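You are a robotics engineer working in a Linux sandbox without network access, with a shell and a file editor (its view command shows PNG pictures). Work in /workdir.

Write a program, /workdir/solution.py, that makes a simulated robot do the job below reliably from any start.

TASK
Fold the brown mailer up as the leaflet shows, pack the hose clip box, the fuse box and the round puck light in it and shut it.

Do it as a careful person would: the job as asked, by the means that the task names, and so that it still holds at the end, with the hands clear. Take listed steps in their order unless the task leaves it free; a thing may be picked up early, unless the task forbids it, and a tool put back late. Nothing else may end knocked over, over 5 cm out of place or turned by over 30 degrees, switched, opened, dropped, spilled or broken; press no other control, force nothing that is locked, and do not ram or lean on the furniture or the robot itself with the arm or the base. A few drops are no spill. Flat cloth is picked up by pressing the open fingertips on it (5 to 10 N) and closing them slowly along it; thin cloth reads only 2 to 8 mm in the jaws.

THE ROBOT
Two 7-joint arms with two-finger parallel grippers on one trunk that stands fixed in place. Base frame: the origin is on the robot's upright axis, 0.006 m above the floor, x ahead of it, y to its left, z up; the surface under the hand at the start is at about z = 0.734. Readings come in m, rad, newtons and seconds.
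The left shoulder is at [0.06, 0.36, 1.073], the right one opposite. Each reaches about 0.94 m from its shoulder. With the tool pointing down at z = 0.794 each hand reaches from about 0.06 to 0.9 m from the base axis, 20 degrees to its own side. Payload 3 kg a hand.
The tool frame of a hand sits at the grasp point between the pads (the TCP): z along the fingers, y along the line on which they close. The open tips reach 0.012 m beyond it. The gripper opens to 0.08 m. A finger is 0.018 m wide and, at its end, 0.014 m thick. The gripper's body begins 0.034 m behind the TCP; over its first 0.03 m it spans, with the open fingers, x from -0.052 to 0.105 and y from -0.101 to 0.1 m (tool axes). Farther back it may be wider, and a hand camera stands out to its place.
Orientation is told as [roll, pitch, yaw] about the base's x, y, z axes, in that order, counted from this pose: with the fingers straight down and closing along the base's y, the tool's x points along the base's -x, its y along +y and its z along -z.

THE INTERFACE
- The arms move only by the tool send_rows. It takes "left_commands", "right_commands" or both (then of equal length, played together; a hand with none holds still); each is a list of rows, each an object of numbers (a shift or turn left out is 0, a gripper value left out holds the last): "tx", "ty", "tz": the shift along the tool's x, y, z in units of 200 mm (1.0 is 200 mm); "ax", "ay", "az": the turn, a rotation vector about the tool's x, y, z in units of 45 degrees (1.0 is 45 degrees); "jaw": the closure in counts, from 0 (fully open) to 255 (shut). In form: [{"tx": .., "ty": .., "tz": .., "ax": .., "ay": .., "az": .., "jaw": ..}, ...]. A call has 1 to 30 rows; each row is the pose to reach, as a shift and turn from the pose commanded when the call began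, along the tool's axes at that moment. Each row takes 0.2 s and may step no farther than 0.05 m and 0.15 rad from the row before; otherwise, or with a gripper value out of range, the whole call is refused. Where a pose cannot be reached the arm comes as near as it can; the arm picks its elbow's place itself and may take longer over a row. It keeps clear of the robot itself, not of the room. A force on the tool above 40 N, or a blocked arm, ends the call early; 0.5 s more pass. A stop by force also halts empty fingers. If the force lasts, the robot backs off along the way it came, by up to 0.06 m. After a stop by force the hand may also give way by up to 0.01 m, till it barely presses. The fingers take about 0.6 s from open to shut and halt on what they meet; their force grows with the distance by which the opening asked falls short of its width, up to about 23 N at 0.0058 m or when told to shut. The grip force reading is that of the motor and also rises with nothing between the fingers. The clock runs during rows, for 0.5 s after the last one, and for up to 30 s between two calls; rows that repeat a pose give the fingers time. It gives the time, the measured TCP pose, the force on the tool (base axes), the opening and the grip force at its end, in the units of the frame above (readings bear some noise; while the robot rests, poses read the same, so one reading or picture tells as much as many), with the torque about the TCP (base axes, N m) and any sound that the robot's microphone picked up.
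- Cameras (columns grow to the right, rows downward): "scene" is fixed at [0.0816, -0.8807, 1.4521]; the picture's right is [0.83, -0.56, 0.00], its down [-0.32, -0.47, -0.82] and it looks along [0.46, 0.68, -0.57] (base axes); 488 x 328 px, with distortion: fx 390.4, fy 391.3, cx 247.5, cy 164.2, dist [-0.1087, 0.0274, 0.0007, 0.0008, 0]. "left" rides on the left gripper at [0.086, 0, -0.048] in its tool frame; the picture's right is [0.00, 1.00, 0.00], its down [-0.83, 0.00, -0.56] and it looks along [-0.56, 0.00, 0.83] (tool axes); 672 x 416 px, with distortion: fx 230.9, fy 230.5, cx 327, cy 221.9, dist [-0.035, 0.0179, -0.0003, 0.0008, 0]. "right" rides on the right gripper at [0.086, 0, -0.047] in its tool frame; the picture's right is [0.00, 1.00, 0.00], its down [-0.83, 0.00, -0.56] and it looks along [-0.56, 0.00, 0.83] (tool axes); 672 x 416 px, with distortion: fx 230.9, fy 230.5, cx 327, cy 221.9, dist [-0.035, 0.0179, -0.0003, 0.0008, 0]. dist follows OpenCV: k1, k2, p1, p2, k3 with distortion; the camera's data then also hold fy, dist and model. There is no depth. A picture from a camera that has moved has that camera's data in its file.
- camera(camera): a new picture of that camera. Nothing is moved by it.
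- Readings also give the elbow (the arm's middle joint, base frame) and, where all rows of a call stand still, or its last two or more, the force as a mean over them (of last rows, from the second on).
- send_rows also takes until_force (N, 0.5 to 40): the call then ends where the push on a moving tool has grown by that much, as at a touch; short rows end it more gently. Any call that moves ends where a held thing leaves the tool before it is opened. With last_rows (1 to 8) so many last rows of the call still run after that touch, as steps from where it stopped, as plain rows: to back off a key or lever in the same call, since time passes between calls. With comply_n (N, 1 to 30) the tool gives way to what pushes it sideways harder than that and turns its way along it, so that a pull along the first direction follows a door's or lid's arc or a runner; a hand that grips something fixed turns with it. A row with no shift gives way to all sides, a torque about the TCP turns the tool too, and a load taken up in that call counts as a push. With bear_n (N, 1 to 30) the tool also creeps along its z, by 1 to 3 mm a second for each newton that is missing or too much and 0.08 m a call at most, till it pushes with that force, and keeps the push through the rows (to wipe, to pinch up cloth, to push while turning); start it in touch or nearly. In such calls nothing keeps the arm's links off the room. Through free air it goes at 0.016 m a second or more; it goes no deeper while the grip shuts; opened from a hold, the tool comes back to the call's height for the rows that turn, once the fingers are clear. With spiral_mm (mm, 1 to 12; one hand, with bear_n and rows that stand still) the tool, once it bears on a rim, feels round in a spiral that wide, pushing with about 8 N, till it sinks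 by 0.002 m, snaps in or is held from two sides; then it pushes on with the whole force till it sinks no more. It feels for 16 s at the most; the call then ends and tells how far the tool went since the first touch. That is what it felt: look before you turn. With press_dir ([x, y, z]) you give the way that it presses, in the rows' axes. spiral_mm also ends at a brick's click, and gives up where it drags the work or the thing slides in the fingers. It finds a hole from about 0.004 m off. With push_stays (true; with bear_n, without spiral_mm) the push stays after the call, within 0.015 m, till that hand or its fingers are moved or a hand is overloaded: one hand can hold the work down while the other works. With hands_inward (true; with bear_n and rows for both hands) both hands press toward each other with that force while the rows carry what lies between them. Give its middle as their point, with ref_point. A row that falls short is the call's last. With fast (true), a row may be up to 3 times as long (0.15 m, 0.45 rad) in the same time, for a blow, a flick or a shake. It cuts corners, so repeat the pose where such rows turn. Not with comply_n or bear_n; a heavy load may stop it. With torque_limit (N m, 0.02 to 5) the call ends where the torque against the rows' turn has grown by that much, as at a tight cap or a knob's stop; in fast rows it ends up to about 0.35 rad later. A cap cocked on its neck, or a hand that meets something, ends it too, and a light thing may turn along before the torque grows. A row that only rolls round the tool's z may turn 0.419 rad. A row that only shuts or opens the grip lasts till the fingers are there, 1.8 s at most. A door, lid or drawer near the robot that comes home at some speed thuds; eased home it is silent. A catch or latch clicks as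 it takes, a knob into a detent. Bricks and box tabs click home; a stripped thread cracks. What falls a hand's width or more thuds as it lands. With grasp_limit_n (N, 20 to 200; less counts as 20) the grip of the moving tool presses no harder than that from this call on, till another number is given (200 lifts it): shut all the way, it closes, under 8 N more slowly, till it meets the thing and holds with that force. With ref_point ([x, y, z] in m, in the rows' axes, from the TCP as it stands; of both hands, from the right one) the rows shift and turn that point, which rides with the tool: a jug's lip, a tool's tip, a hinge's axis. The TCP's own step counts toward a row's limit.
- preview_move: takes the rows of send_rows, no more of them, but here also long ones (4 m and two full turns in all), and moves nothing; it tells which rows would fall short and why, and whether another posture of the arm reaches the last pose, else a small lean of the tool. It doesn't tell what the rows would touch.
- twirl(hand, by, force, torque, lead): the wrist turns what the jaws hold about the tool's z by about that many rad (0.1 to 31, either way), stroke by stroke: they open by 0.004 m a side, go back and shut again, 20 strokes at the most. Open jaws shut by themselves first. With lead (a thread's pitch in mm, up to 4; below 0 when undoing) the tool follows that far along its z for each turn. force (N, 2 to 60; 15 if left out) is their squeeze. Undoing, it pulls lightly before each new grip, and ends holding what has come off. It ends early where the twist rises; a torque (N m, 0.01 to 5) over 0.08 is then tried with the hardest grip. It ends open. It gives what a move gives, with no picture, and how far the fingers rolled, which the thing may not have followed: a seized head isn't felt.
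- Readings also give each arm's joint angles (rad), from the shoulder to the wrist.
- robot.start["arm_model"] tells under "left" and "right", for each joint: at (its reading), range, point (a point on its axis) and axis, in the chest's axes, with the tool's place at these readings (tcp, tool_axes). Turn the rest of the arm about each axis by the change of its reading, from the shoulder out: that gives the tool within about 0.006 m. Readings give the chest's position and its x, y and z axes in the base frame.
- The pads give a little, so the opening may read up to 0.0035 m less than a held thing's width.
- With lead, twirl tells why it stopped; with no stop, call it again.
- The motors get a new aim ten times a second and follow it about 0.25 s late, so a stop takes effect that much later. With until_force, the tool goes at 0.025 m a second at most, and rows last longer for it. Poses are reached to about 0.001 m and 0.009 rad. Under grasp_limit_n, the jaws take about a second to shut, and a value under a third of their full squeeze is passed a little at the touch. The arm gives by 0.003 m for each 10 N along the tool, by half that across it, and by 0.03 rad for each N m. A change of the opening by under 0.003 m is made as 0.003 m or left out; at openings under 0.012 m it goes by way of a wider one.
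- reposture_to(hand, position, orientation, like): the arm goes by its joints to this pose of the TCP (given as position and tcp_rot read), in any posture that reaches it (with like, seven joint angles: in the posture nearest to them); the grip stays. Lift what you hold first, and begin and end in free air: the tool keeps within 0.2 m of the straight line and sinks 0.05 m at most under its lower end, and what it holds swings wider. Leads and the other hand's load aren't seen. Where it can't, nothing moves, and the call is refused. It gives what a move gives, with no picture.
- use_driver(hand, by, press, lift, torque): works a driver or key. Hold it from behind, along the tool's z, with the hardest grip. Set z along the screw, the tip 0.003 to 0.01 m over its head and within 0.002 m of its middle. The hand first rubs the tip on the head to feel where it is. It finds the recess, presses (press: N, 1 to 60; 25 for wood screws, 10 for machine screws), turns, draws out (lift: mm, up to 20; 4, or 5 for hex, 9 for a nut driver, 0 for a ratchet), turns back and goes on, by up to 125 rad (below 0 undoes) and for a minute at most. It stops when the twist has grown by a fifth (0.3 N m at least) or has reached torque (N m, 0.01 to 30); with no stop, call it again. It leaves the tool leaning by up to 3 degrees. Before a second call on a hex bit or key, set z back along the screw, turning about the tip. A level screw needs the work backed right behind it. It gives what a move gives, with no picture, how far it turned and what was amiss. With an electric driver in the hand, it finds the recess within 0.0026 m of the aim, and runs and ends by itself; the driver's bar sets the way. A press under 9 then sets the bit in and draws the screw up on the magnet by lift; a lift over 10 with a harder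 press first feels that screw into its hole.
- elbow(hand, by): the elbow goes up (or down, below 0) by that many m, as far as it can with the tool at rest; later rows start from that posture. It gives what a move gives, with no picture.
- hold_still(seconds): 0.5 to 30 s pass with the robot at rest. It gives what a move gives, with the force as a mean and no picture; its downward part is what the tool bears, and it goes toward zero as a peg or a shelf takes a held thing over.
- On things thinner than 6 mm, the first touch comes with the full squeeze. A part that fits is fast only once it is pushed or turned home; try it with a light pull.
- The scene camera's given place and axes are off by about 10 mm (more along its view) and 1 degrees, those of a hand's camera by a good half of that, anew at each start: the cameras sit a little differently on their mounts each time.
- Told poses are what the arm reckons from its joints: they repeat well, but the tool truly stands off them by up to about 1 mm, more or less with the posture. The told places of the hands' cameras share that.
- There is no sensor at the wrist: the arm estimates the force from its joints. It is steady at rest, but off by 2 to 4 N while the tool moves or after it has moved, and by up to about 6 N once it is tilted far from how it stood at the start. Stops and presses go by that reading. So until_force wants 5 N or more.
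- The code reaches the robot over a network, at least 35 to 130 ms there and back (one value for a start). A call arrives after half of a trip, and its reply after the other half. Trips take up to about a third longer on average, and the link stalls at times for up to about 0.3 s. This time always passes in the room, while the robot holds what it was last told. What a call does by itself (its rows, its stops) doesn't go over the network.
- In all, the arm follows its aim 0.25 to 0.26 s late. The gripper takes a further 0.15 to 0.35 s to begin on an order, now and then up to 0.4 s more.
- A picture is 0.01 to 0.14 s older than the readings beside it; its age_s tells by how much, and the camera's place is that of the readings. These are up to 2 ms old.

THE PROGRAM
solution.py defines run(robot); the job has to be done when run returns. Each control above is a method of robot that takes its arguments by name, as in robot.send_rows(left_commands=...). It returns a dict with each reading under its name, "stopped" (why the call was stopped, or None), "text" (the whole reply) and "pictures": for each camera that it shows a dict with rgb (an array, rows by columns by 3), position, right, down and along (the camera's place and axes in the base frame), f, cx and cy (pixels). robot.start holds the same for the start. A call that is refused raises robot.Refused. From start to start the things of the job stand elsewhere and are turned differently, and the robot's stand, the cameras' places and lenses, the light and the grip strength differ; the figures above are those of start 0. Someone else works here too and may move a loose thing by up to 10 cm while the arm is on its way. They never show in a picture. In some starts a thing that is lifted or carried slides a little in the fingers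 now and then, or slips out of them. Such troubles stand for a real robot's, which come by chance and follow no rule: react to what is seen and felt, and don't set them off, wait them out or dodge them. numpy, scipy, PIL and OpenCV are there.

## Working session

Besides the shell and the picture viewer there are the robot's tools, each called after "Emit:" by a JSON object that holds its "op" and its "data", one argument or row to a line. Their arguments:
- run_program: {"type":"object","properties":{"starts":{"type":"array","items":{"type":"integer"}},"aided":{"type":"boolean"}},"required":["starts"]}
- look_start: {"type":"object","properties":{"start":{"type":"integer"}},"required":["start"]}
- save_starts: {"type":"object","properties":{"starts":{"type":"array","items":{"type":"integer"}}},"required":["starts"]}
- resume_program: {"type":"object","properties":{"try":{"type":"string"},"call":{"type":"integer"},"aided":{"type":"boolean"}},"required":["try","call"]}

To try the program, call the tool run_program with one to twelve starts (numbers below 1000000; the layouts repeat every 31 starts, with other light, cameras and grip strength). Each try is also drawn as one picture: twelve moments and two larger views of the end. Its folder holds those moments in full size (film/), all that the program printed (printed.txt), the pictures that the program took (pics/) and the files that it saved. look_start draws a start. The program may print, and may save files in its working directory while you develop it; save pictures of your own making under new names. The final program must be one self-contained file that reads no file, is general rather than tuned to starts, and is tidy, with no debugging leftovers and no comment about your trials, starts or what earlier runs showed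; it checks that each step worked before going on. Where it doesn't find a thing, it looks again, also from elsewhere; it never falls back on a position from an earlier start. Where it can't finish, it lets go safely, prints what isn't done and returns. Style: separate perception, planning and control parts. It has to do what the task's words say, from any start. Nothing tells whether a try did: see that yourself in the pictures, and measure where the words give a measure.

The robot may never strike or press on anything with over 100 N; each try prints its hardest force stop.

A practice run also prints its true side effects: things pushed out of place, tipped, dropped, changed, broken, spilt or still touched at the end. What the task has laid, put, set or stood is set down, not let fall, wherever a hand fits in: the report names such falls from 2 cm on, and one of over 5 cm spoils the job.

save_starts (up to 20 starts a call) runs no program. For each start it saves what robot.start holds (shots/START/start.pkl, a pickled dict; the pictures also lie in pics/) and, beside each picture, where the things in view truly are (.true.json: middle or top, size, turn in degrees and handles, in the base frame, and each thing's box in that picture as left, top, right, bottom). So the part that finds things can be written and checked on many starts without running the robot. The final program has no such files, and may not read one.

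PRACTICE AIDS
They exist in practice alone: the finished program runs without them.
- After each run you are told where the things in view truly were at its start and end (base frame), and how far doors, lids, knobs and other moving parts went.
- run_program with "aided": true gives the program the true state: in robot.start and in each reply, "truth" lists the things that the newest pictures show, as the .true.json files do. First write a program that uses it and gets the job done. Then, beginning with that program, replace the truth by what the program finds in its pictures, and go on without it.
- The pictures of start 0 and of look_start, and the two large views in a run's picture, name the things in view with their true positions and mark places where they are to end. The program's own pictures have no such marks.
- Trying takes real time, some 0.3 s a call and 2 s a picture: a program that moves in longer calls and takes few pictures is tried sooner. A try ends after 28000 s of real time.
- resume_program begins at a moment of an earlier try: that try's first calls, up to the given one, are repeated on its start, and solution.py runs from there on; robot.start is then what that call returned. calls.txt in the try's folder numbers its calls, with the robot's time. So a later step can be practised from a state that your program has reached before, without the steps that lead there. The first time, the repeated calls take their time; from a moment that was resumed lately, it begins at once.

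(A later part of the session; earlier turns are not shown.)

```bash
cd /workdir && wc -l src/* && ls runs | tail -30
```

```text
  171 src/a_geometry.py
  353 src/b_perception.py
  436 src/c_planning.py
  199 src/d_control.py
  551 src/e_job.py
 1710 total
080_start373
080_start374
080_start377
080_start378
080_start379
080_start381
080_start382
080_start383
080_start384
081_start385
081_start386
081_start387
081_start388
081_start389
081_start391
081_start392
081_start393
081_start394
081_start395
081_start396
081_start400
082_start406
082_start407
082_start411
082_start421
082_start428
082_start429
082_start430
082_start432
082_start433
```

```bash
cd /workdir && cat src/c_planning.py
```

```text
# ======================================================================================================
# Planning: where to work, and the hands' paths (in the mailer's frame, for its left side)
# ======================================================================================================

CRUISE = 340  # a height that clears the raised lid and the leaflet
CRUISE_REACH = 715  # how far from its shoulder a hand gets at that height
UPRIGHT_REACH = 760  # and how far on the table, before it has to lean
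SHOULDER = {hand: vec(60, 360 * sign) for hand, sign in SIGN.items()}


def short(value, wanted):
    return np.maximum(wanted - value, 0)


def rim(points, spacing=30):
    """Points all round the convex hull of these, as seen from above."""
    ring = cv2.convexHull(np.float32(np.asarray(points)[:, :2]))[:, 0]
    sides = [np.linspace(a, b, int(np.linalg.norm(b - a) / spacing) + 1, endpoint=False)
             for a, b in zip(ring, np.roll(ring, -1, axis=0))]
    return np.pad(np.vstack(sides), ((0, 0), (0, 1)))


def spread_over(places, points):
    """The points of the mailer's frame in the base frame, for each place (x, y, yaw) of the mailer."""
    points, (x, y, yaw) = np.asarray(points, float), np.asarray(places, float).T[:, :, None]
    c, s = np.cos(np.radians(yaw)), np.sin(np.radians(yaw))
    return np.stack([x + c * points[:, 0] - s * points[:, 1], y + s * points[:, 0] + c * points[:, 1]], -1)


def hand_room(room, spot, yaw):
    """The least value of a map under a hand that stands over the spot."""
    return Table.read(room, spread_over([(*spot[:2], yaw)], rim(HAND_PLAN, 15))).min()


def place_of(state):
    return vec(state["x"], state["y"], wrap(state["yaw"]))


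def card_plan(state, below=np.inf):
    """The outlines, in the mailer's own frame, of its panels that reach below that height."""
    solids = mailer_solids({**state, "x": 0, "y": 0, "z": 0, "yaw": 0})
    return [rim(solid) for solid in solids if solid[:, 2].min() < below]


class Site(namedtuple("Site", "home leeway wrists rests hands floor")):
    """What a step asks of the mailer's place: the best one (x, y, yaw) and how far off it may be, where the
    wrists have to reach, what must lie on the table, the room for the hands, and where no loose thing may lie."""

    def cost(self, table, places):
        cost = 10 * (((places - self.home) / self.leeway) ** 2).sum(1)
        for hand, *spot in self.wrists:
            reach = np.linalg.norm(spread_over(places, [spot])[:, 0] - SHOULDER[hand], axis=1)
            cost += 3 * (short(reach, 335) + short(795, reach))
        cost += 3 * short(Table.read(table.inside, spread_over(places, self.rests)).min(1), 12)
        return cost + 5 * short(Table.read(table.room, spread_over(places, rim(self.hands))).min(1), 20)

    def choose(self, table, present=None, slack=0):
        """The place to work at: the present one if its cost is within the slack of the best one's."""
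        offsets = list(itertools.product(range(-100, 101, 10), range(-140, 281, 20), range(-20, 21, 5)))
        places = self.home + np.array(offsets, float)
        costs = self.cost(table, places)
        if present is not None and self.cost(table, present[None])[0] < costs.min() + slack:
            return present
        return places[costs.argmin()]

    def mirrored(self):
        def flip(points):
            return [(u, -v) for u, v in points]
        wrists = [(OTHER[hand], u, -v) for hand, u, v in self.wrists]
        return Site(self.home, self.leeway, wrists, flip(self.rests), flip(self.hands), flip(self.floor))


# Within this outline a hand can't get at a loose thing once the walls and the lid stand.
BESIDE_WALLS = [(u, s * v) for u, v in ((-140, 150), (-64, 250), (150, 230), (190, 150)) for s in (1, -1)]
FRONT_SITE = Site((470, 20, 0), (60, 50, 6), [], [(-150, -30), (-150, 30), (30, -125), (30, 125)],
                  [(-60, 250), (60, 250), (230, 152), (319, 88), (319, -88), (230, -152), (60, -250), (-60, -250)],
                  rectangle(-260, 0, -105, 105))
BACK_SITE = Site((450, 40, 0), (40, 70, 8), [(LEFT, 315, 20), (RIGHT, 0, -250)], [(-63, -224), (-30, 100)],
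                 [(-100, -340), (20, -340), (105, -250), (300, -100), (450, -30), (450, 90), (60, 250)],
                 BESIDE_WALLS + [(250, -152), (319, -88), (365, 0), (365, 70), (250, 152)])
LEFT_SITE = Site((540, 0, 0), (40, 70, 6), [(LEFT, -31, 301), (RIGHT, -65, -130)], [(-64, -100), (-45, 275)],
                 [(-60, -250), (60, -250), (170, -150), (290, 40), (170, 350), (0, 405), (-60, 405)],
                 BESIDE_WALLS + [(-45, 350), (90, 350)])
SIDE_SITE = {LEFT: LEFT_SITE, RIGHT: LEFT_SITE.mirrored()}
BOX_SITE = Site((540, 0, 0), (40, 70, 6), [(LEFT, 70, 0), (RIGHT, 70, 0)], rectangle(-64, 64, -103, 103),
                [(-60, -370), (30, -370), (150, -260), (150, 260), (30, 370), (-60, 370)], BESIDE_WALLS)
SHUT_SITE = Site((510, -10, 90), (40, 60, 6), [(LEFT, 300, 0), (RIGHT, 110, 0)], rectangle(-85, 85, -103, 103),
                 [(-190, -70), (-190, 110), (340, 105), (340, -105), (-64, -105)], rectangle(-85, 260, -103, 103))
SITES = (FRONT_SITE, BACK_SITE, *SIDE_SITE.values(), BOX_SITE, SHUT_SITE)
NOTCH_PLAY = 5  # by which the blank lags behind the fingers that steer it
HUB = (20, 0)  # round this point of the blank, card reaches at least 135 mm in all directions


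def plan_slide(table, state, goal):
    """Places (x, y, yaw) by which the mailer gets to the goal, on the table and clear of the leaflet."""
    start, card = place_of(state), np.vstack(card_plan(state))
    least = min(25, Table.read(table.room, spread_over([start, goal], card)).min() - 2)
    options = []
    for total in {wrap(goal[2] - start[2] + bias) - bias for bias in (-40, 40)}:
        end = vec(goal[0], goal[1], start[2] + total)
        for dx, dy, part in itertools.product(range(-80, 121, 40), range(-80, 201, 40), (0, 0.5, 1)):
            via = vec(*((start + end)[:2] / 2 + (dx, dy)), start[2] + part * total)
            lengths = [np.linalg.norm((via - other) * (1, 1, 2.3)) for other in (start, end)]
            route = np.vstack([np.linspace(start, via, int(lengths[0] / 15) + 1, endpoint=False),
                               np.linspace(via, end, int(lengths[1] / 15) + 2)])
            swept = spread_over(route, card)
            lacking = (short(Table.read(table.room, swept).min(), least) + short(swept[..., 0].min(), 200) / 3
                       + short(Table.read(table.inside, spread_over(route, [HUB])).min(), 100) / 3)
            options.append((sum(lengths) + 20 * lacking, route))
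    routes = [route for _, route in sorted(options, key=lambda option: option[0])]
    steerable = (route for route in routes if len(notch_paths(table, route[:5])[LEFT]) > len(route[:5]))
    return next(steerable, routes[0]) if state["front wall"] < 60 else routes[0]


def notch_paths(table, route):
    """Paths for the shut fingers in two opposite notches of the flat blank, as far as the hands can follow it."""
    last_step = route[-1] - route[-2]
    route = np.vstack([route, route[-1] + NOTCH_PLAY * last_step / max(np.linalg.norm(last_step * (1, 1, 3.4)), 1)])

    def track(hand, corner, yaw):
        poses = []
        for place in route:
            c, s = abs(heading(place[2] - yaw))
            notch = SIGN[hand] * corner * (68 + 9 * c + FINGER * s, 163 + 9 * s + FINGER * c)
            point = spread_over([place], [notch])[0, 0]
            out = point - SHOULDER[hand]
            if np.linalg.norm(out) > 835 or hand_room(table.room, point, yaw) < 3:
                break
            axes = attitude(yaw, *out * max(0, 1 - UPRIGHT_REACH / np.linalg.norm(out)) / 3.5)
            poses.append(put((0, 0, TIP), (*point, CARD / 2 + abs(axes[2, :2]) @ (9, FINGER)), axes, 0))
        return poses

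    options = []
    for corner in itertools.product((1, -1), repeat=2):
        paths = {hand: max((track(hand, vec(*corner), sign * yaw) for yaw in (-60, -30, -90, 0, -120, 30)), key=len)
                 for hand, sign in SIGN.items()}
        spans = vec(*(left.place[1] - right.place[1] for left, right in zip(*paths.values())))
        count = np.cumprod(spans > 70).sum()
        upright = count > 3 and all(np.linalg.norm(paths[hand][0].place[:2] - SHOULDER[hand]) < UPRIGHT_REACH + 15
                                    for hand in HANDS)
        options.append(((upright, count, spans[:count].sum()), {hand: path[:count] for hand, path in paths.items()}))
    return max(options, key=lambda option: option[0])[1]


def zone_of(state, route, site):
    """The cells that the card and the steering fingers sweep along the route, and that the site needs at its end."""
    notches = [rectangle(-100, 100, -195, 195)] if len(route) > 1 and state["front wall"] < 60 else []
    shapes = [shape for part in card_plan(state, 30) + notches for shape in spread_over(route, part)]
    return Table.paint([*shapes, *spread_over(route[-1:], site.floor)]) > 0


def zone_ahead(table, site):
    """The cells needed from this site on till all is packed."""
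    floors = [spread_over([later.choose(table)], later.floor)[0] for later in SITES[SITES.index(site):-1]]
    return Table.paint(floors) > 0


def parking_place(table, zone, spot, neighbours, hand):
    """The nearest free place on the table, outside the zone."""
    grid = Table.GRID[..., :2]
    reach = np.linalg.norm(grid - SHOULDER[hand], axis=-1)
    lacking = (2 * short(Table.distances(~zone), 70) + 3 * short(table.inside, 65) + short(table.room, 115)
               + short(reach, 350) + short(730, reach)
               + sum(short(np.linalg.norm(grid - other, axis=-1), 115) for other in neighbours))
    return grid.reshape(-1, 2)[(np.linalg.norm(grid - spot, axis=-1) + 20 * lacking).argmin()]


def beside_card(mailer):
    """A map of the distance from the raised panels, less a margin."""
    raised = [solid for solid in mailer_solids(mailer) if solid[:, 2].max() > mailer["z"] + 40]
    return Table.distances(Table.paint(raised) == 0) - 10


def headroom(table, mailer):
    """A map of the distance from all that stands up: the leaflet and the raised panels."""
    return np.minimum(table.room, beside_card(mailer))


def retreat(table, mailer, spot):
    """A place for the mailer near its present one that leaves a hand room over the spot."""
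    places = place_of(mailer) + list(itertools.product(range(-120, 121, 20), range(-160, 161, 20), [0]))
    gaps = np.linalg.norm(spread_over(places, np.vstack(card_plan(mailer))) - spot, axis=-1).min(1)
    return places[(BOX_SITE.cost(table, places) + 3 * short(gaps, 130)).argmin()]


def grip_yaw(room, thing, state, neighbours, hand):
    """The hand's yaw for taking a thing across its width, with the most room for body and fingers."""
    easy = -20 * SIGN[hand]

    def cost(yaw):
        fingers = spread_over([(state["x"], state["y"], yaw)], [(0, -45), (0, 45)])
        lacking = short(hand_room(room, place_of(state), yaw), 5)
        lacking += sum(short(np.linalg.norm(fingers - other, axis=-1).min(), 58) for other in neighbours)
        return 10 * lacking + abs(yaw - easy)

    yaws = range(-240, 241, 20) if thing.round else [wrap(state["yaw"], 180) + extra for extra in (-180, 0, 180)]
    return min((yaw for yaw in yaws if -190 < yaw * SIGN[hand] < 65), key=cost)


def detour(room, start, end):
    """A point by which the hand gets from start to end with room to turn."""
    def cost(via):
        line = np.vstack([np.linspace(start, via, 10), np.linspace(via, end, 10)])
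        return short(Table.read(room, line), 120).sum() + np.linalg.norm(via - (start + end) / 2) / 2
    return min(((start + end) / 2 + offset for offset in itertools.product((0, -40, -80), range(-80, 81, 40))), key=cost)


def spine(back, lid, tuck, along):
    """(u, z) of the outer face, this far along back wall, lid and tuck when their creases are so bent."""
    point, angle = vec(64, CARD / 2), 0
    for length, bend in ((68, back), (124.7, lid), (np.inf, tuck)):
        angle += bend
        point = point + min(along, length) * heading(angle)
        along -= length
        if along <= 0:
            break
    return point + CARD / 2 * heading(angle - 90)


def flank(outer, top, inner, along):
    """(v, z) of the inner wall's outer face, this far along it, when the side's creases are so bent."""
    point = vec(103.4, CARD / 2) + 67.9 * heading(outer) + 6.7 * heading(outer + top)
    return point + along * heading(outer + top + inner) + CARD / 2 * heading(outer + top + inner - 90)


class FrontWall:
    """A fingertip's outer edge, set by angle and radius about the front crease."""

    SPOT = (0, OPEN / 2 + FINGER, TIP)
    HOLD = Pose((32, -68, 21), attitude(180, -20), OPEN)

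    @classmethod
    def at(cls, angle, radius, v=-20, rise=0):
        out, up = radius * heading(angle)
        return put(cls.SPOT, (-64 - out, v, up + rise), attitude(-90), OPEN)

    @staticmethod
    def grip(bend, v, lean, short_by=0):
        """The helper's pose with the wall between its pads."""
        tilt = turn(1, bend - 90)
        return put((0, 0, short_by), (-64, v, 0) + tilt @ (-0.5, 0, 54), tilt @ attitude(-90, 0, lean), None)

    @classmethod
    def lift(cls):
        return [cls.at(a, 61.5 + a / 25) for a in range(3, 46, 3)]

    @classmethod
    def overfold(cls):
        """Begins a little further in, because lifting the edge pushes the blank along."""
        rising = [cls.at(a, 67, 92, min(a, 60) / 9 - 17) for a in (15, *range(20, 91, 10))]
        return ([pose._replace(place=pose.place + (3, 0, 0)) for pose in rising]
                + [cls.at(a, 56, 92, 1) for a in np.linspace(100, 149, 6)])

    @classmethod
    def leave(cls):
        return [cls.at(a, 58, 92, 2) for a in range(140, 89, -10)] + [Pose((-150, 92, 72)), Pose((-150, 110, 130))]


class BackWall:
    """Back wall, lid and tuck are raised as one, by a fingertip behind the slightly bent tuck."""

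    SPOT = (0, -FINGER, TIP)
    HOLD_LID = Pose((190, -55, 21), attitude(90, 0, 8), OPEN)
    HOLD_SIDE = Pose((0, -215, 21), attitude(90, 0, 10), OPEN)

    @staticmethod
    def at(point, v=20, lean=8, gap=0):
        return put((0, -FINGER - gap / 2, TIP), (point[0], v, max(point[1], 0)), attitude(-90, lean), gap)

    @classmethod
    def tuck_edge(cls, angle, radius, rise=0):
        return cls.at((256.7, rise) + radius * heading(angle), v=55)

    @classmethod
    def take_up(cls):
        return [cls.at(np.maximum(spine(0, 0, tuck, 255) - (2, 17.5), 1.5)) for tuck in (18, 23, 28, 32)]

    @classmethod
    def raise_up(cls):
        def low(angle):
            flex = min(angle, 22)
            return cls.at(spine(angle, 0.72 * flex, 32 - 0.2 * flex, 255) - (2, 17.5))
        return ([low(a) for a in (1, 2, 3, *range(4, 23, 2), *range(25, 51, 5))]
                + [cls.at(spine(a, 15.8, 24, 235), lean=max(0, 18 - a / 5)) for a in range(55, 101, 5)]
                + [cls.over(a, 235, 0) for a in range(105, 136, 5)])

    @classmethod
    def over(cls, angle, along, gap=OPEN):
        lid, tuck = 4 + 11 * max(along - 68, 0) / along, 20 + max(along - 193, 0) / 5.25
        return cls.at(spine(angle, lid, tuck, along) + (0, 0.5), lean=0, gap=gap)

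    @classmethod
    def slide_down(cls):
        return [cls.over(135, d) for d in (200, 185, 150)] + [cls.over(136, d) for d in (120, 90, 70, 54)]

    @classmethod
    def nudge(cls, angle, load=0):
        return cls.at(spine(angle, 9 * load, 21 + 5 * load, 232), v=50, lean=0)


def fork(bend, back, hinge, table):
    """A flap on the upright back wall or lid, led round between the slightly open fingers."""
    yaw, lean_u, lean_v, radius, height, gap = (np.interp(bend, table[0], row) for row in table[1:])
    (c, s), (across, up) = heading(bend), heading(back)
    depth = radius * s - CARD / 2 * c
    point = (64 + height * across - depth * up, hinge + radius * c + CARD / 2 * s, CARD / 2 + height * up + depth * across)
    return put((-9, gap / 2, TIP), point, attitude(yaw, max(0, lean_u - 0.8 * (88 - back)), lean_v), gap)


def back_ear(bend, back):
    return fork(bend, back, 100, [[-10, 20, 40, 55, 70, 90, 110, 150],
                                  [-96, -85, -70, -50, -28, -5, 0, 0],
                                  [1, 1, 1, 3, 5, 8, 12, 19],
                                  [-25, -25, -22, -18, -12, -8, -6, -6],
                                  [46, 46, 46, 46, 44, 42, 42, 43],
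                                  [21, 21, 27, 33, 41, 46, 47, 47],
                                  [64, 45, 26, 26, 26, 26, 26, 26]])


def wing(bend):
    return fork(bend, 89, 92, [[-10, 20, 40, 55, 70, 90, 110, 135, 162],
                               [-96, -85, -70, -50, -28, -5, 0, 0, 0],
                               [-1, -1, -1, 1, 4, 7, 12, 18, 29],
                               [-28, -28, -26, -22, -15, -8, -6, -6, -6],
                               [48, 48, 48, 48, 48, 48, 48, 48, 49],
                               [144, 144, 148, 152, 154, 154, 152, 148, 144],
                               [40, 32, 24, 24, 24, 24, 24, 24, 24]])


def front_ear(bend):
    """The shut fingers behind the front ear: with one corner up to 90 degrees, then with the other."""
    radius, (c, s) = np.interp(bend, [0, 90, 90.1, 130], [46, 55, 38, 48]), heading(bend)
    point = (-64 + radius * s - CARD / 2 * c, 100 + radius * c + CARD / 2 * s, 42)
    return put((-9 if bend <= 90 else 9, -FINGER, TIP), point, attitude(0, 0, -5), 0)


class SideWall:
    """The inner wall is bent up first; a fingertip on it then rolls the whole side over the ears."""

    GAP = 66
    PINCHES = (9.2, 9.6, 8.5, 9.4, 8.0, 9.9, 8.8)  # openings that may hold the tabs over their slots, by the grip's strength
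    SPOT = (0, -GAP / 2 - FINGER, TIP)

    @classmethod
    def at(cls, point, u=-31):
        return put(cls.SPOT, (u, point[0], max(point[1], 0)), attitude(), cls.GAP)

    @classmethod
    def edge(cls, angle, radius, rise=0):
        return cls.at((175, rise) + radius * heading(angle))

    @classmethod
    def face(cls, outer, top, inner, along):
        return cls.at(flank(outer, top, inner, along), u=-12)

    @classmethod
    def roll(cls):
        """Ends by drawing the wall inward, so that it stands upright wherever the fingertip took hold."""
        return ([cls.face(a, 9, max(84, 95 - a / 3), 52) for a in (*range(5, 46, 8), *range(50, 91, 8))]
                + [cls.at((38, 73.5), u=-12)])

    @staticmethod
    def push_up():
        """For a rolled side that has sprung back: the outer finger, held lower than the inner one, sets it upright."""
        return [put((0, gap / 2, TIP), (-12, v, z), attitude(0, 0, lean), gap)
                for v, z, lean, gap in ((185, 110, -30, 70), (175, 44, -30, 70), (106, 48, -30, 70), (108, 52, 0, 54))]

    @staticmethod
    def turn_down(first_gap):
        """The inner finger leads the wall down into the box while the outer one closes in on the outer wall."""
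        def pose(gap):
            z, inner = (np.interp(gap, (30, 38, 46, 54, 62, 66), row)
                        for row in ((31, 37, 43.5, 51, 60, 68), (75, 68, 62, 57, 53.5, 52)))
            return Pose((-12, inner + gap / 2, z + TIP), attitude(), gap)
        return [pose(gap) for gap in range(66, 29, -4) if gap < first_gap + 2]

    @staticmethod
    def astride(gap, v=None, z=42):
        return Pose((-12, min(100, 105 - gap / 2) if v is None else v, z), attitude(), gap)


class Lid:
    """The hand that bends the tuck and steers it in behind the front wall, and the one that backs the box."""

    CREASE = 192.7  # the tuck's crease, along back wall and lid

    @staticmethod
    def point(lid, tuck, along, rise=0):
        u, z = spine(89.5, lid, tuck, along)
        return vec(u, 0, z + rise)

    @classmethod
    def palm(cls, tuck, rise=0):
        return put((0, -29, -34), cls.point(0, tuck, 255, rise), attitude(-90, max(0, tuck - 85)), OPEN)

    @classmethod
    def front_tip(cls, lid, tuck, rise=0):
        """One fingertip on the tuck, the other just behind the lid."""
        lean, gap = np.interp(lid, (22, 34, 50, 60), (-10, -2, 14, 24)), 45
        outer = FINGER if lid + tuck - lean < 90 else 0
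        target = cls.point(lid, tuck, cls.CREASE + 35 + outer, rise)
        return put((0, -gap / 2 - outer, TIP), target, attitude(-90, lean), gap)

    @classmethod
    def swing(cls, start):
        """The push on the tuck holds the box down while the lid's crease gives."""
        stages = [(2, 65), (5, 80), (10, 90), (16, 95), (22, 95), (28, 92), (34, 87), (40, 82), (45, 78)]
        return [cls.front_tip(*stage) for stage in stages if stage[0] > start] + [cls.front_tip(max(start, 50), 75)]

    @classmethod
    def both_tips(cls, lid, tuck):
        front, rear = cls.point(lid, tuck, cls.CREASE + 35), cls.point(lid, tuck, cls.CREASE - 38)
        du, _, dz = rear - front
        return put((0, 0, TIP), (front + rear) / 2, attitude(-90, math.degrees(math.atan2(dz, du))), math.hypot(du, dz))

    @classmethod
    def rear_tip(cls, lid, lean, gap=58):
        return put((0, gap / 2, TIP), cls.point(lid, 0, cls.CREASE - 38), attitude(-90, lean), gap)

    @staticmethod
    def backstop(u, z=45):
        return put((-9, 0, TIP), (u, 0, z), attitude(180, -38), OPEN)


# Each thing's place across the box, and the lean with which the hand's body fits between the side walls.
SLOTS = {HOSE_CLIPS: (-50, -15), PUCK: (49, 15), FUSES: (-3, 0)}


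def slot_pose(thing):
    v, lean = SLOTS[thing]
    upright, tilted = abs(heading(lean))
    z = CARD + 1 + GRIP_HEIGHT * upright + thing.width / 2 * tilted if lean else 26.5
    pose = put((0, 0, TIP), (0, v, z), attitude(0, 0, lean), None)
    return pose._replace(axes=pose.axes @ CARRY)
```

```bash
cd /workdir && cat src/d_control.py
```

```text
# ======================================================================================================
# Control: waypoints to rows
# ======================================================================================================

ELBOW_SWING = 0.8  # rad


class Setback(Exception):
    """Something did not go as planned."""


class Link:
    """The robot's interface, in mm and with poses in the base frame."""

    def __init__(self, robot):
        self.robot, self.reply = robot, robot.start
        self.aim = {side: self.pose(side) for side in HANDS}
        self.clicks = 0

    def pose(self, side):
        axes = Rotation.from_euler("xyz", self.reply[f"{side}_tcp_rot"]).as_matrix() @ FINGERS_DOWN
        return Pose(1000 * vec(*self.reply[f"{side}_position"]), axes, 1000 * self.reply[f"{side}_finger_gap"])

    def take(self, reply):
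        self.reply = reply
        self.clicks += str(reply.get("heard", "")).count("click")

    def settle(self, side):
        """Count further moves from where the hand is measured to be."""
        self.aim[side] = self.pose(side)

    def view(self, camera):
        picture = self.robot.camera(camera=camera.hand)["pictures"][camera.hand]
        return View(camera, picture, finger_solids(self.pose(camera.hand)))

    def wait(self, seconds):
        self.take(self.robot.hold_still(seconds=seconds))

    def swing_elbow(self, side):
        """Swing the elbow out, which keeps the wrists apart when the hands work side by side."""
        joints = self.reply[f"{side}_joint angles"]
        x, y = self.pose(side).place[:2] - SHOULDER[side]
        swing = -SIGN[side] * math.atan2(y, x) - ELBOW_SWING
        if abs(joints[0] - swing) < 0.15:
            return
        try:
            self.take(self.robot.reposture_to(
                hand=side, position=list(self.reply[f"{side}_position"]), orientation=list(self.reply[f"{side}_tcp_rot"]),
                like=[swing, float(joints[1]), ELBOW_SWING, *map(float, joints[3:])]))
            self.settle(side)
        except self.robot.Refused:
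            pass

    def _steps(self, paths, step):
        """Cut the hands' paths, leg by leg together, into poses a row apart."""
        last, steps = {side: self.aim[side] for side in paths}, {side: [] for side in paths}
        for leg in zip(*paths.values()):
            ends = {side: Pose(last[side].place if end.place is None else end.place,
                               last[side].axes if end.axes is None else end.axes, end.gap) for side, end in zip(paths, leg)}
            turns = {side: Rotation.from_matrix(last[side].axes.T @ ends[side].axes).as_rotvec() for side in paths}
            count = max(max(np.linalg.norm(ends[side].place - last[side].place) / step,
                            np.linalg.norm(turns[side]) / 0.14, 1) for side in paths)
            for side, part in itertools.product(paths, np.linspace(0, 1, math.ceil(count) + 1)[1:]):
                place = last[side].place + part * (ends[side].place - last[side].place)
                axes = last[side].axes @ Rotation.from_rotvec(part * turns[side]).as_matrix()
                steps[side].append(Pose(place, axes, ends[side].gap))
            last = ends
        return steps

    def _row(self, side, pose):
        start = self.aim[side]
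        shift = (pose.place - start.place) @ start.axes / 200
        twist = Rotation.from_matrix(start.axes.T @ pose.axes).as_rotvec() / math.radians(45)
        row = dict(zip(("tx", "ty", "tz", "ax", "ay", "az"), map(float, (*shift, *twist))))
        return row if pose.gap is None else {**row, "jaw": float(np.clip(255 * (1 - pose.gap / OPEN), 0, 255))}

    def play(self, paths, step=40, rest=0, doubts=0, resumes=3, **options):
        """Follow the paths at step mm a row. With until_force, tells whether a touch ended them; since the force
        is only an estimate, so many touches as doubts says are tried again first."""
        steps = {side: poses + poses[-1:] * rest for side, poses in self._steps(paths, step).items()}
        for first in range(0, len(next(iter(steps.values()))), 30):
            batch = {side: poses[first:first + 30] for side, poses in steps.items()}
            rows = {f"{side}_commands": [self._row(side, pose) for pose in poses] for side, poses in batch.items()}
            try:
                self.take(self.robot.send_rows(**rows, **options))
            except self.robot.Refused as refusal:
                raise Setback(f"a move was refused: {refusal}") from refusal
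            stopped = self.reply["stopped"] or ""
            astray = any(np.linalg.norm(self.pose(side).place - poses[-1].place) > 20 for side, poses in batch.items())
            for side, poses in batch.items():
                self.aim[side] = self.pose(side) if stopped or astray else poses[-1]
            touch = "until_force" in options and "force on the tool" in stopped
            if touch and not doubts:
                return True
            if touch or resumes > 0 and ("near the other arm" in stopped or "held thing" in stopped):
                row = re.search(r"row (\d+)", stopped)
                remainder = {side: poses[first + int(row[1] if row else 1) - 1:] for side, poses in steps.items()}
                return self.play(remainder, 0.7 * step, 0, doubts - touch, resumes - 1, **options)
            if stopped or astray:
                raise Setback(stopped or "a hand fell short of its aim")
        return False


class Hand:
    """One hand, led in a frame on the table. Mirrored, the right hand follows paths planned for the left."""

    def __init__(self, link, side, frame, mirrored=False):
        self.link, self.side, self.frame = link, side, frame
        self.flip = MIRROR if mirrored else np.eye(3)
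        self.level = 0  # by how much the table is felt to lie higher, where the hand works

    def to_base(self, pose):
        place = None if pose.place is None else self.frame.outward(self.flip @ pose.place + (0, 0, self.level))
        return Pose(place, None if pose.axes is None else self.frame.axes @ self.flip @ pose.axes @ self.flip, pose.gap)

    def from_base(self, pose):
        place = self.flip @ self.frame.inward(pose.place) - (0, 0, self.level)
        return Pose(place, self.flip @ self.frame.axes.T @ pose.axes @ self.flip, pose.gap)

    @property
    def pose(self):
        return self.from_base(self.link.pose(self.side))

    @property
    def aim(self):
        return self.from_base(self.link.aim[self.side])

    def is_up(self):
        return self.pose.place[2] > CRUISE - 30

    def follow(self, path, step, **options):
        return self.link.play({self.side: [self.to_base(pose) for pose in path]}, step, **options)

    def travel(self, *path, step=40):
        """Move through free air."""
        self.follow(path, step, rest=1)
        self.link.settle(self.side)

    def overhead(self, pose):
        """The base-frame pose at cruising height above this one, or as near as the arm reaches."""
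        above = self.to_base(pose._replace(place=(*pose.place[:2], CRUISE)))
        out = above.place[:2] - SHOULDER[self.side]
        above.place[:2] -= out * max(0, 1 - CRUISE_REACH / np.linalg.norm(out))
        return above

    def cruise_path(self, pose):
        """Base-frame waypoints at cruising height to above the pose, turning the way the wrist can."""
        def yaw(axes):
            middle = -82 * SIGN[self.side]
            return middle + wrap(math.degrees(math.atan2(-axes[1, 0], -axes[0, 0])) - middle)
        start, end = self.link.aim[self.side], self.overhead(pose)
        halfway = vec(*(0.7 * start.place + 0.3 * end.place)[:2], end.place[2])
        return [Pose(halfway, attitude((yaw(start.axes) + yaw(end.axes)) / 2), pose.gap), end]

    def approach(self, *path):
        """From cruising height, come down from straight above the first waypoint."""
        self.travel(*map(self.from_base, self.cruise_path(path[0])), *path)

    def rise(self, height, step=15):
        self.follow([Pose(self.aim.place + (0, 0, height))], step)
        self.link.settle(self.side)

    def probe(self, *path, force=8):
        """Move slowly; tells whether something was in the way."""
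        return self.follow(path, 5, doubts=1, until_force=force)

    def creep(self, *path, force=10):
        """Move slowly where nothing should be in the way."""
        if self.probe(*path, force=force):
            raise Setback(f"the {self.side} hand met something")

    def set_gap(self, gap, rest=4, **options):
        self.follow([Pose(gap=gap)], 1, rest=rest, **options)

    def bear(self, force, rest=10, **options):
        """Press along the tool. A hard push begins as a light one, which lands softly."""
        if force > 20:
            self.follow([Pose()], 1, rest=3, bear_n=10)
        self.follow([Pose()], 1, rest=rest, bear_n=force, **options)
        self.link.settle(self.side)

    def bear_down(self, force):
        """Keep pressing straight down while the other hand works."""
        self.bear(force, push_stays=True, press_dir=[float(part) for part in -self.link.aim[self.side].axes[2]])

    def feel_level(self, depth=14):
        """Go down till the fingertips touch, and give the height of their lowest corner."""
        if not self.follow([Pose(self.aim.place - (0, 0, depth))], 0.7, until_force=5):
            raise Setback(f"the {self.side} hand felt no table")
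        place, axes, gap = self.pose
        return place[2] + axes[2, 2] * TIP - abs(axes[2, :2]) @ (9, gap / 2 + FINGER)

    def find_table(self):
        level = self.feel_level()
        if level > 2:
            raise Setback(f"the {self.side} hand touched down above the table")
        self.level += level
```

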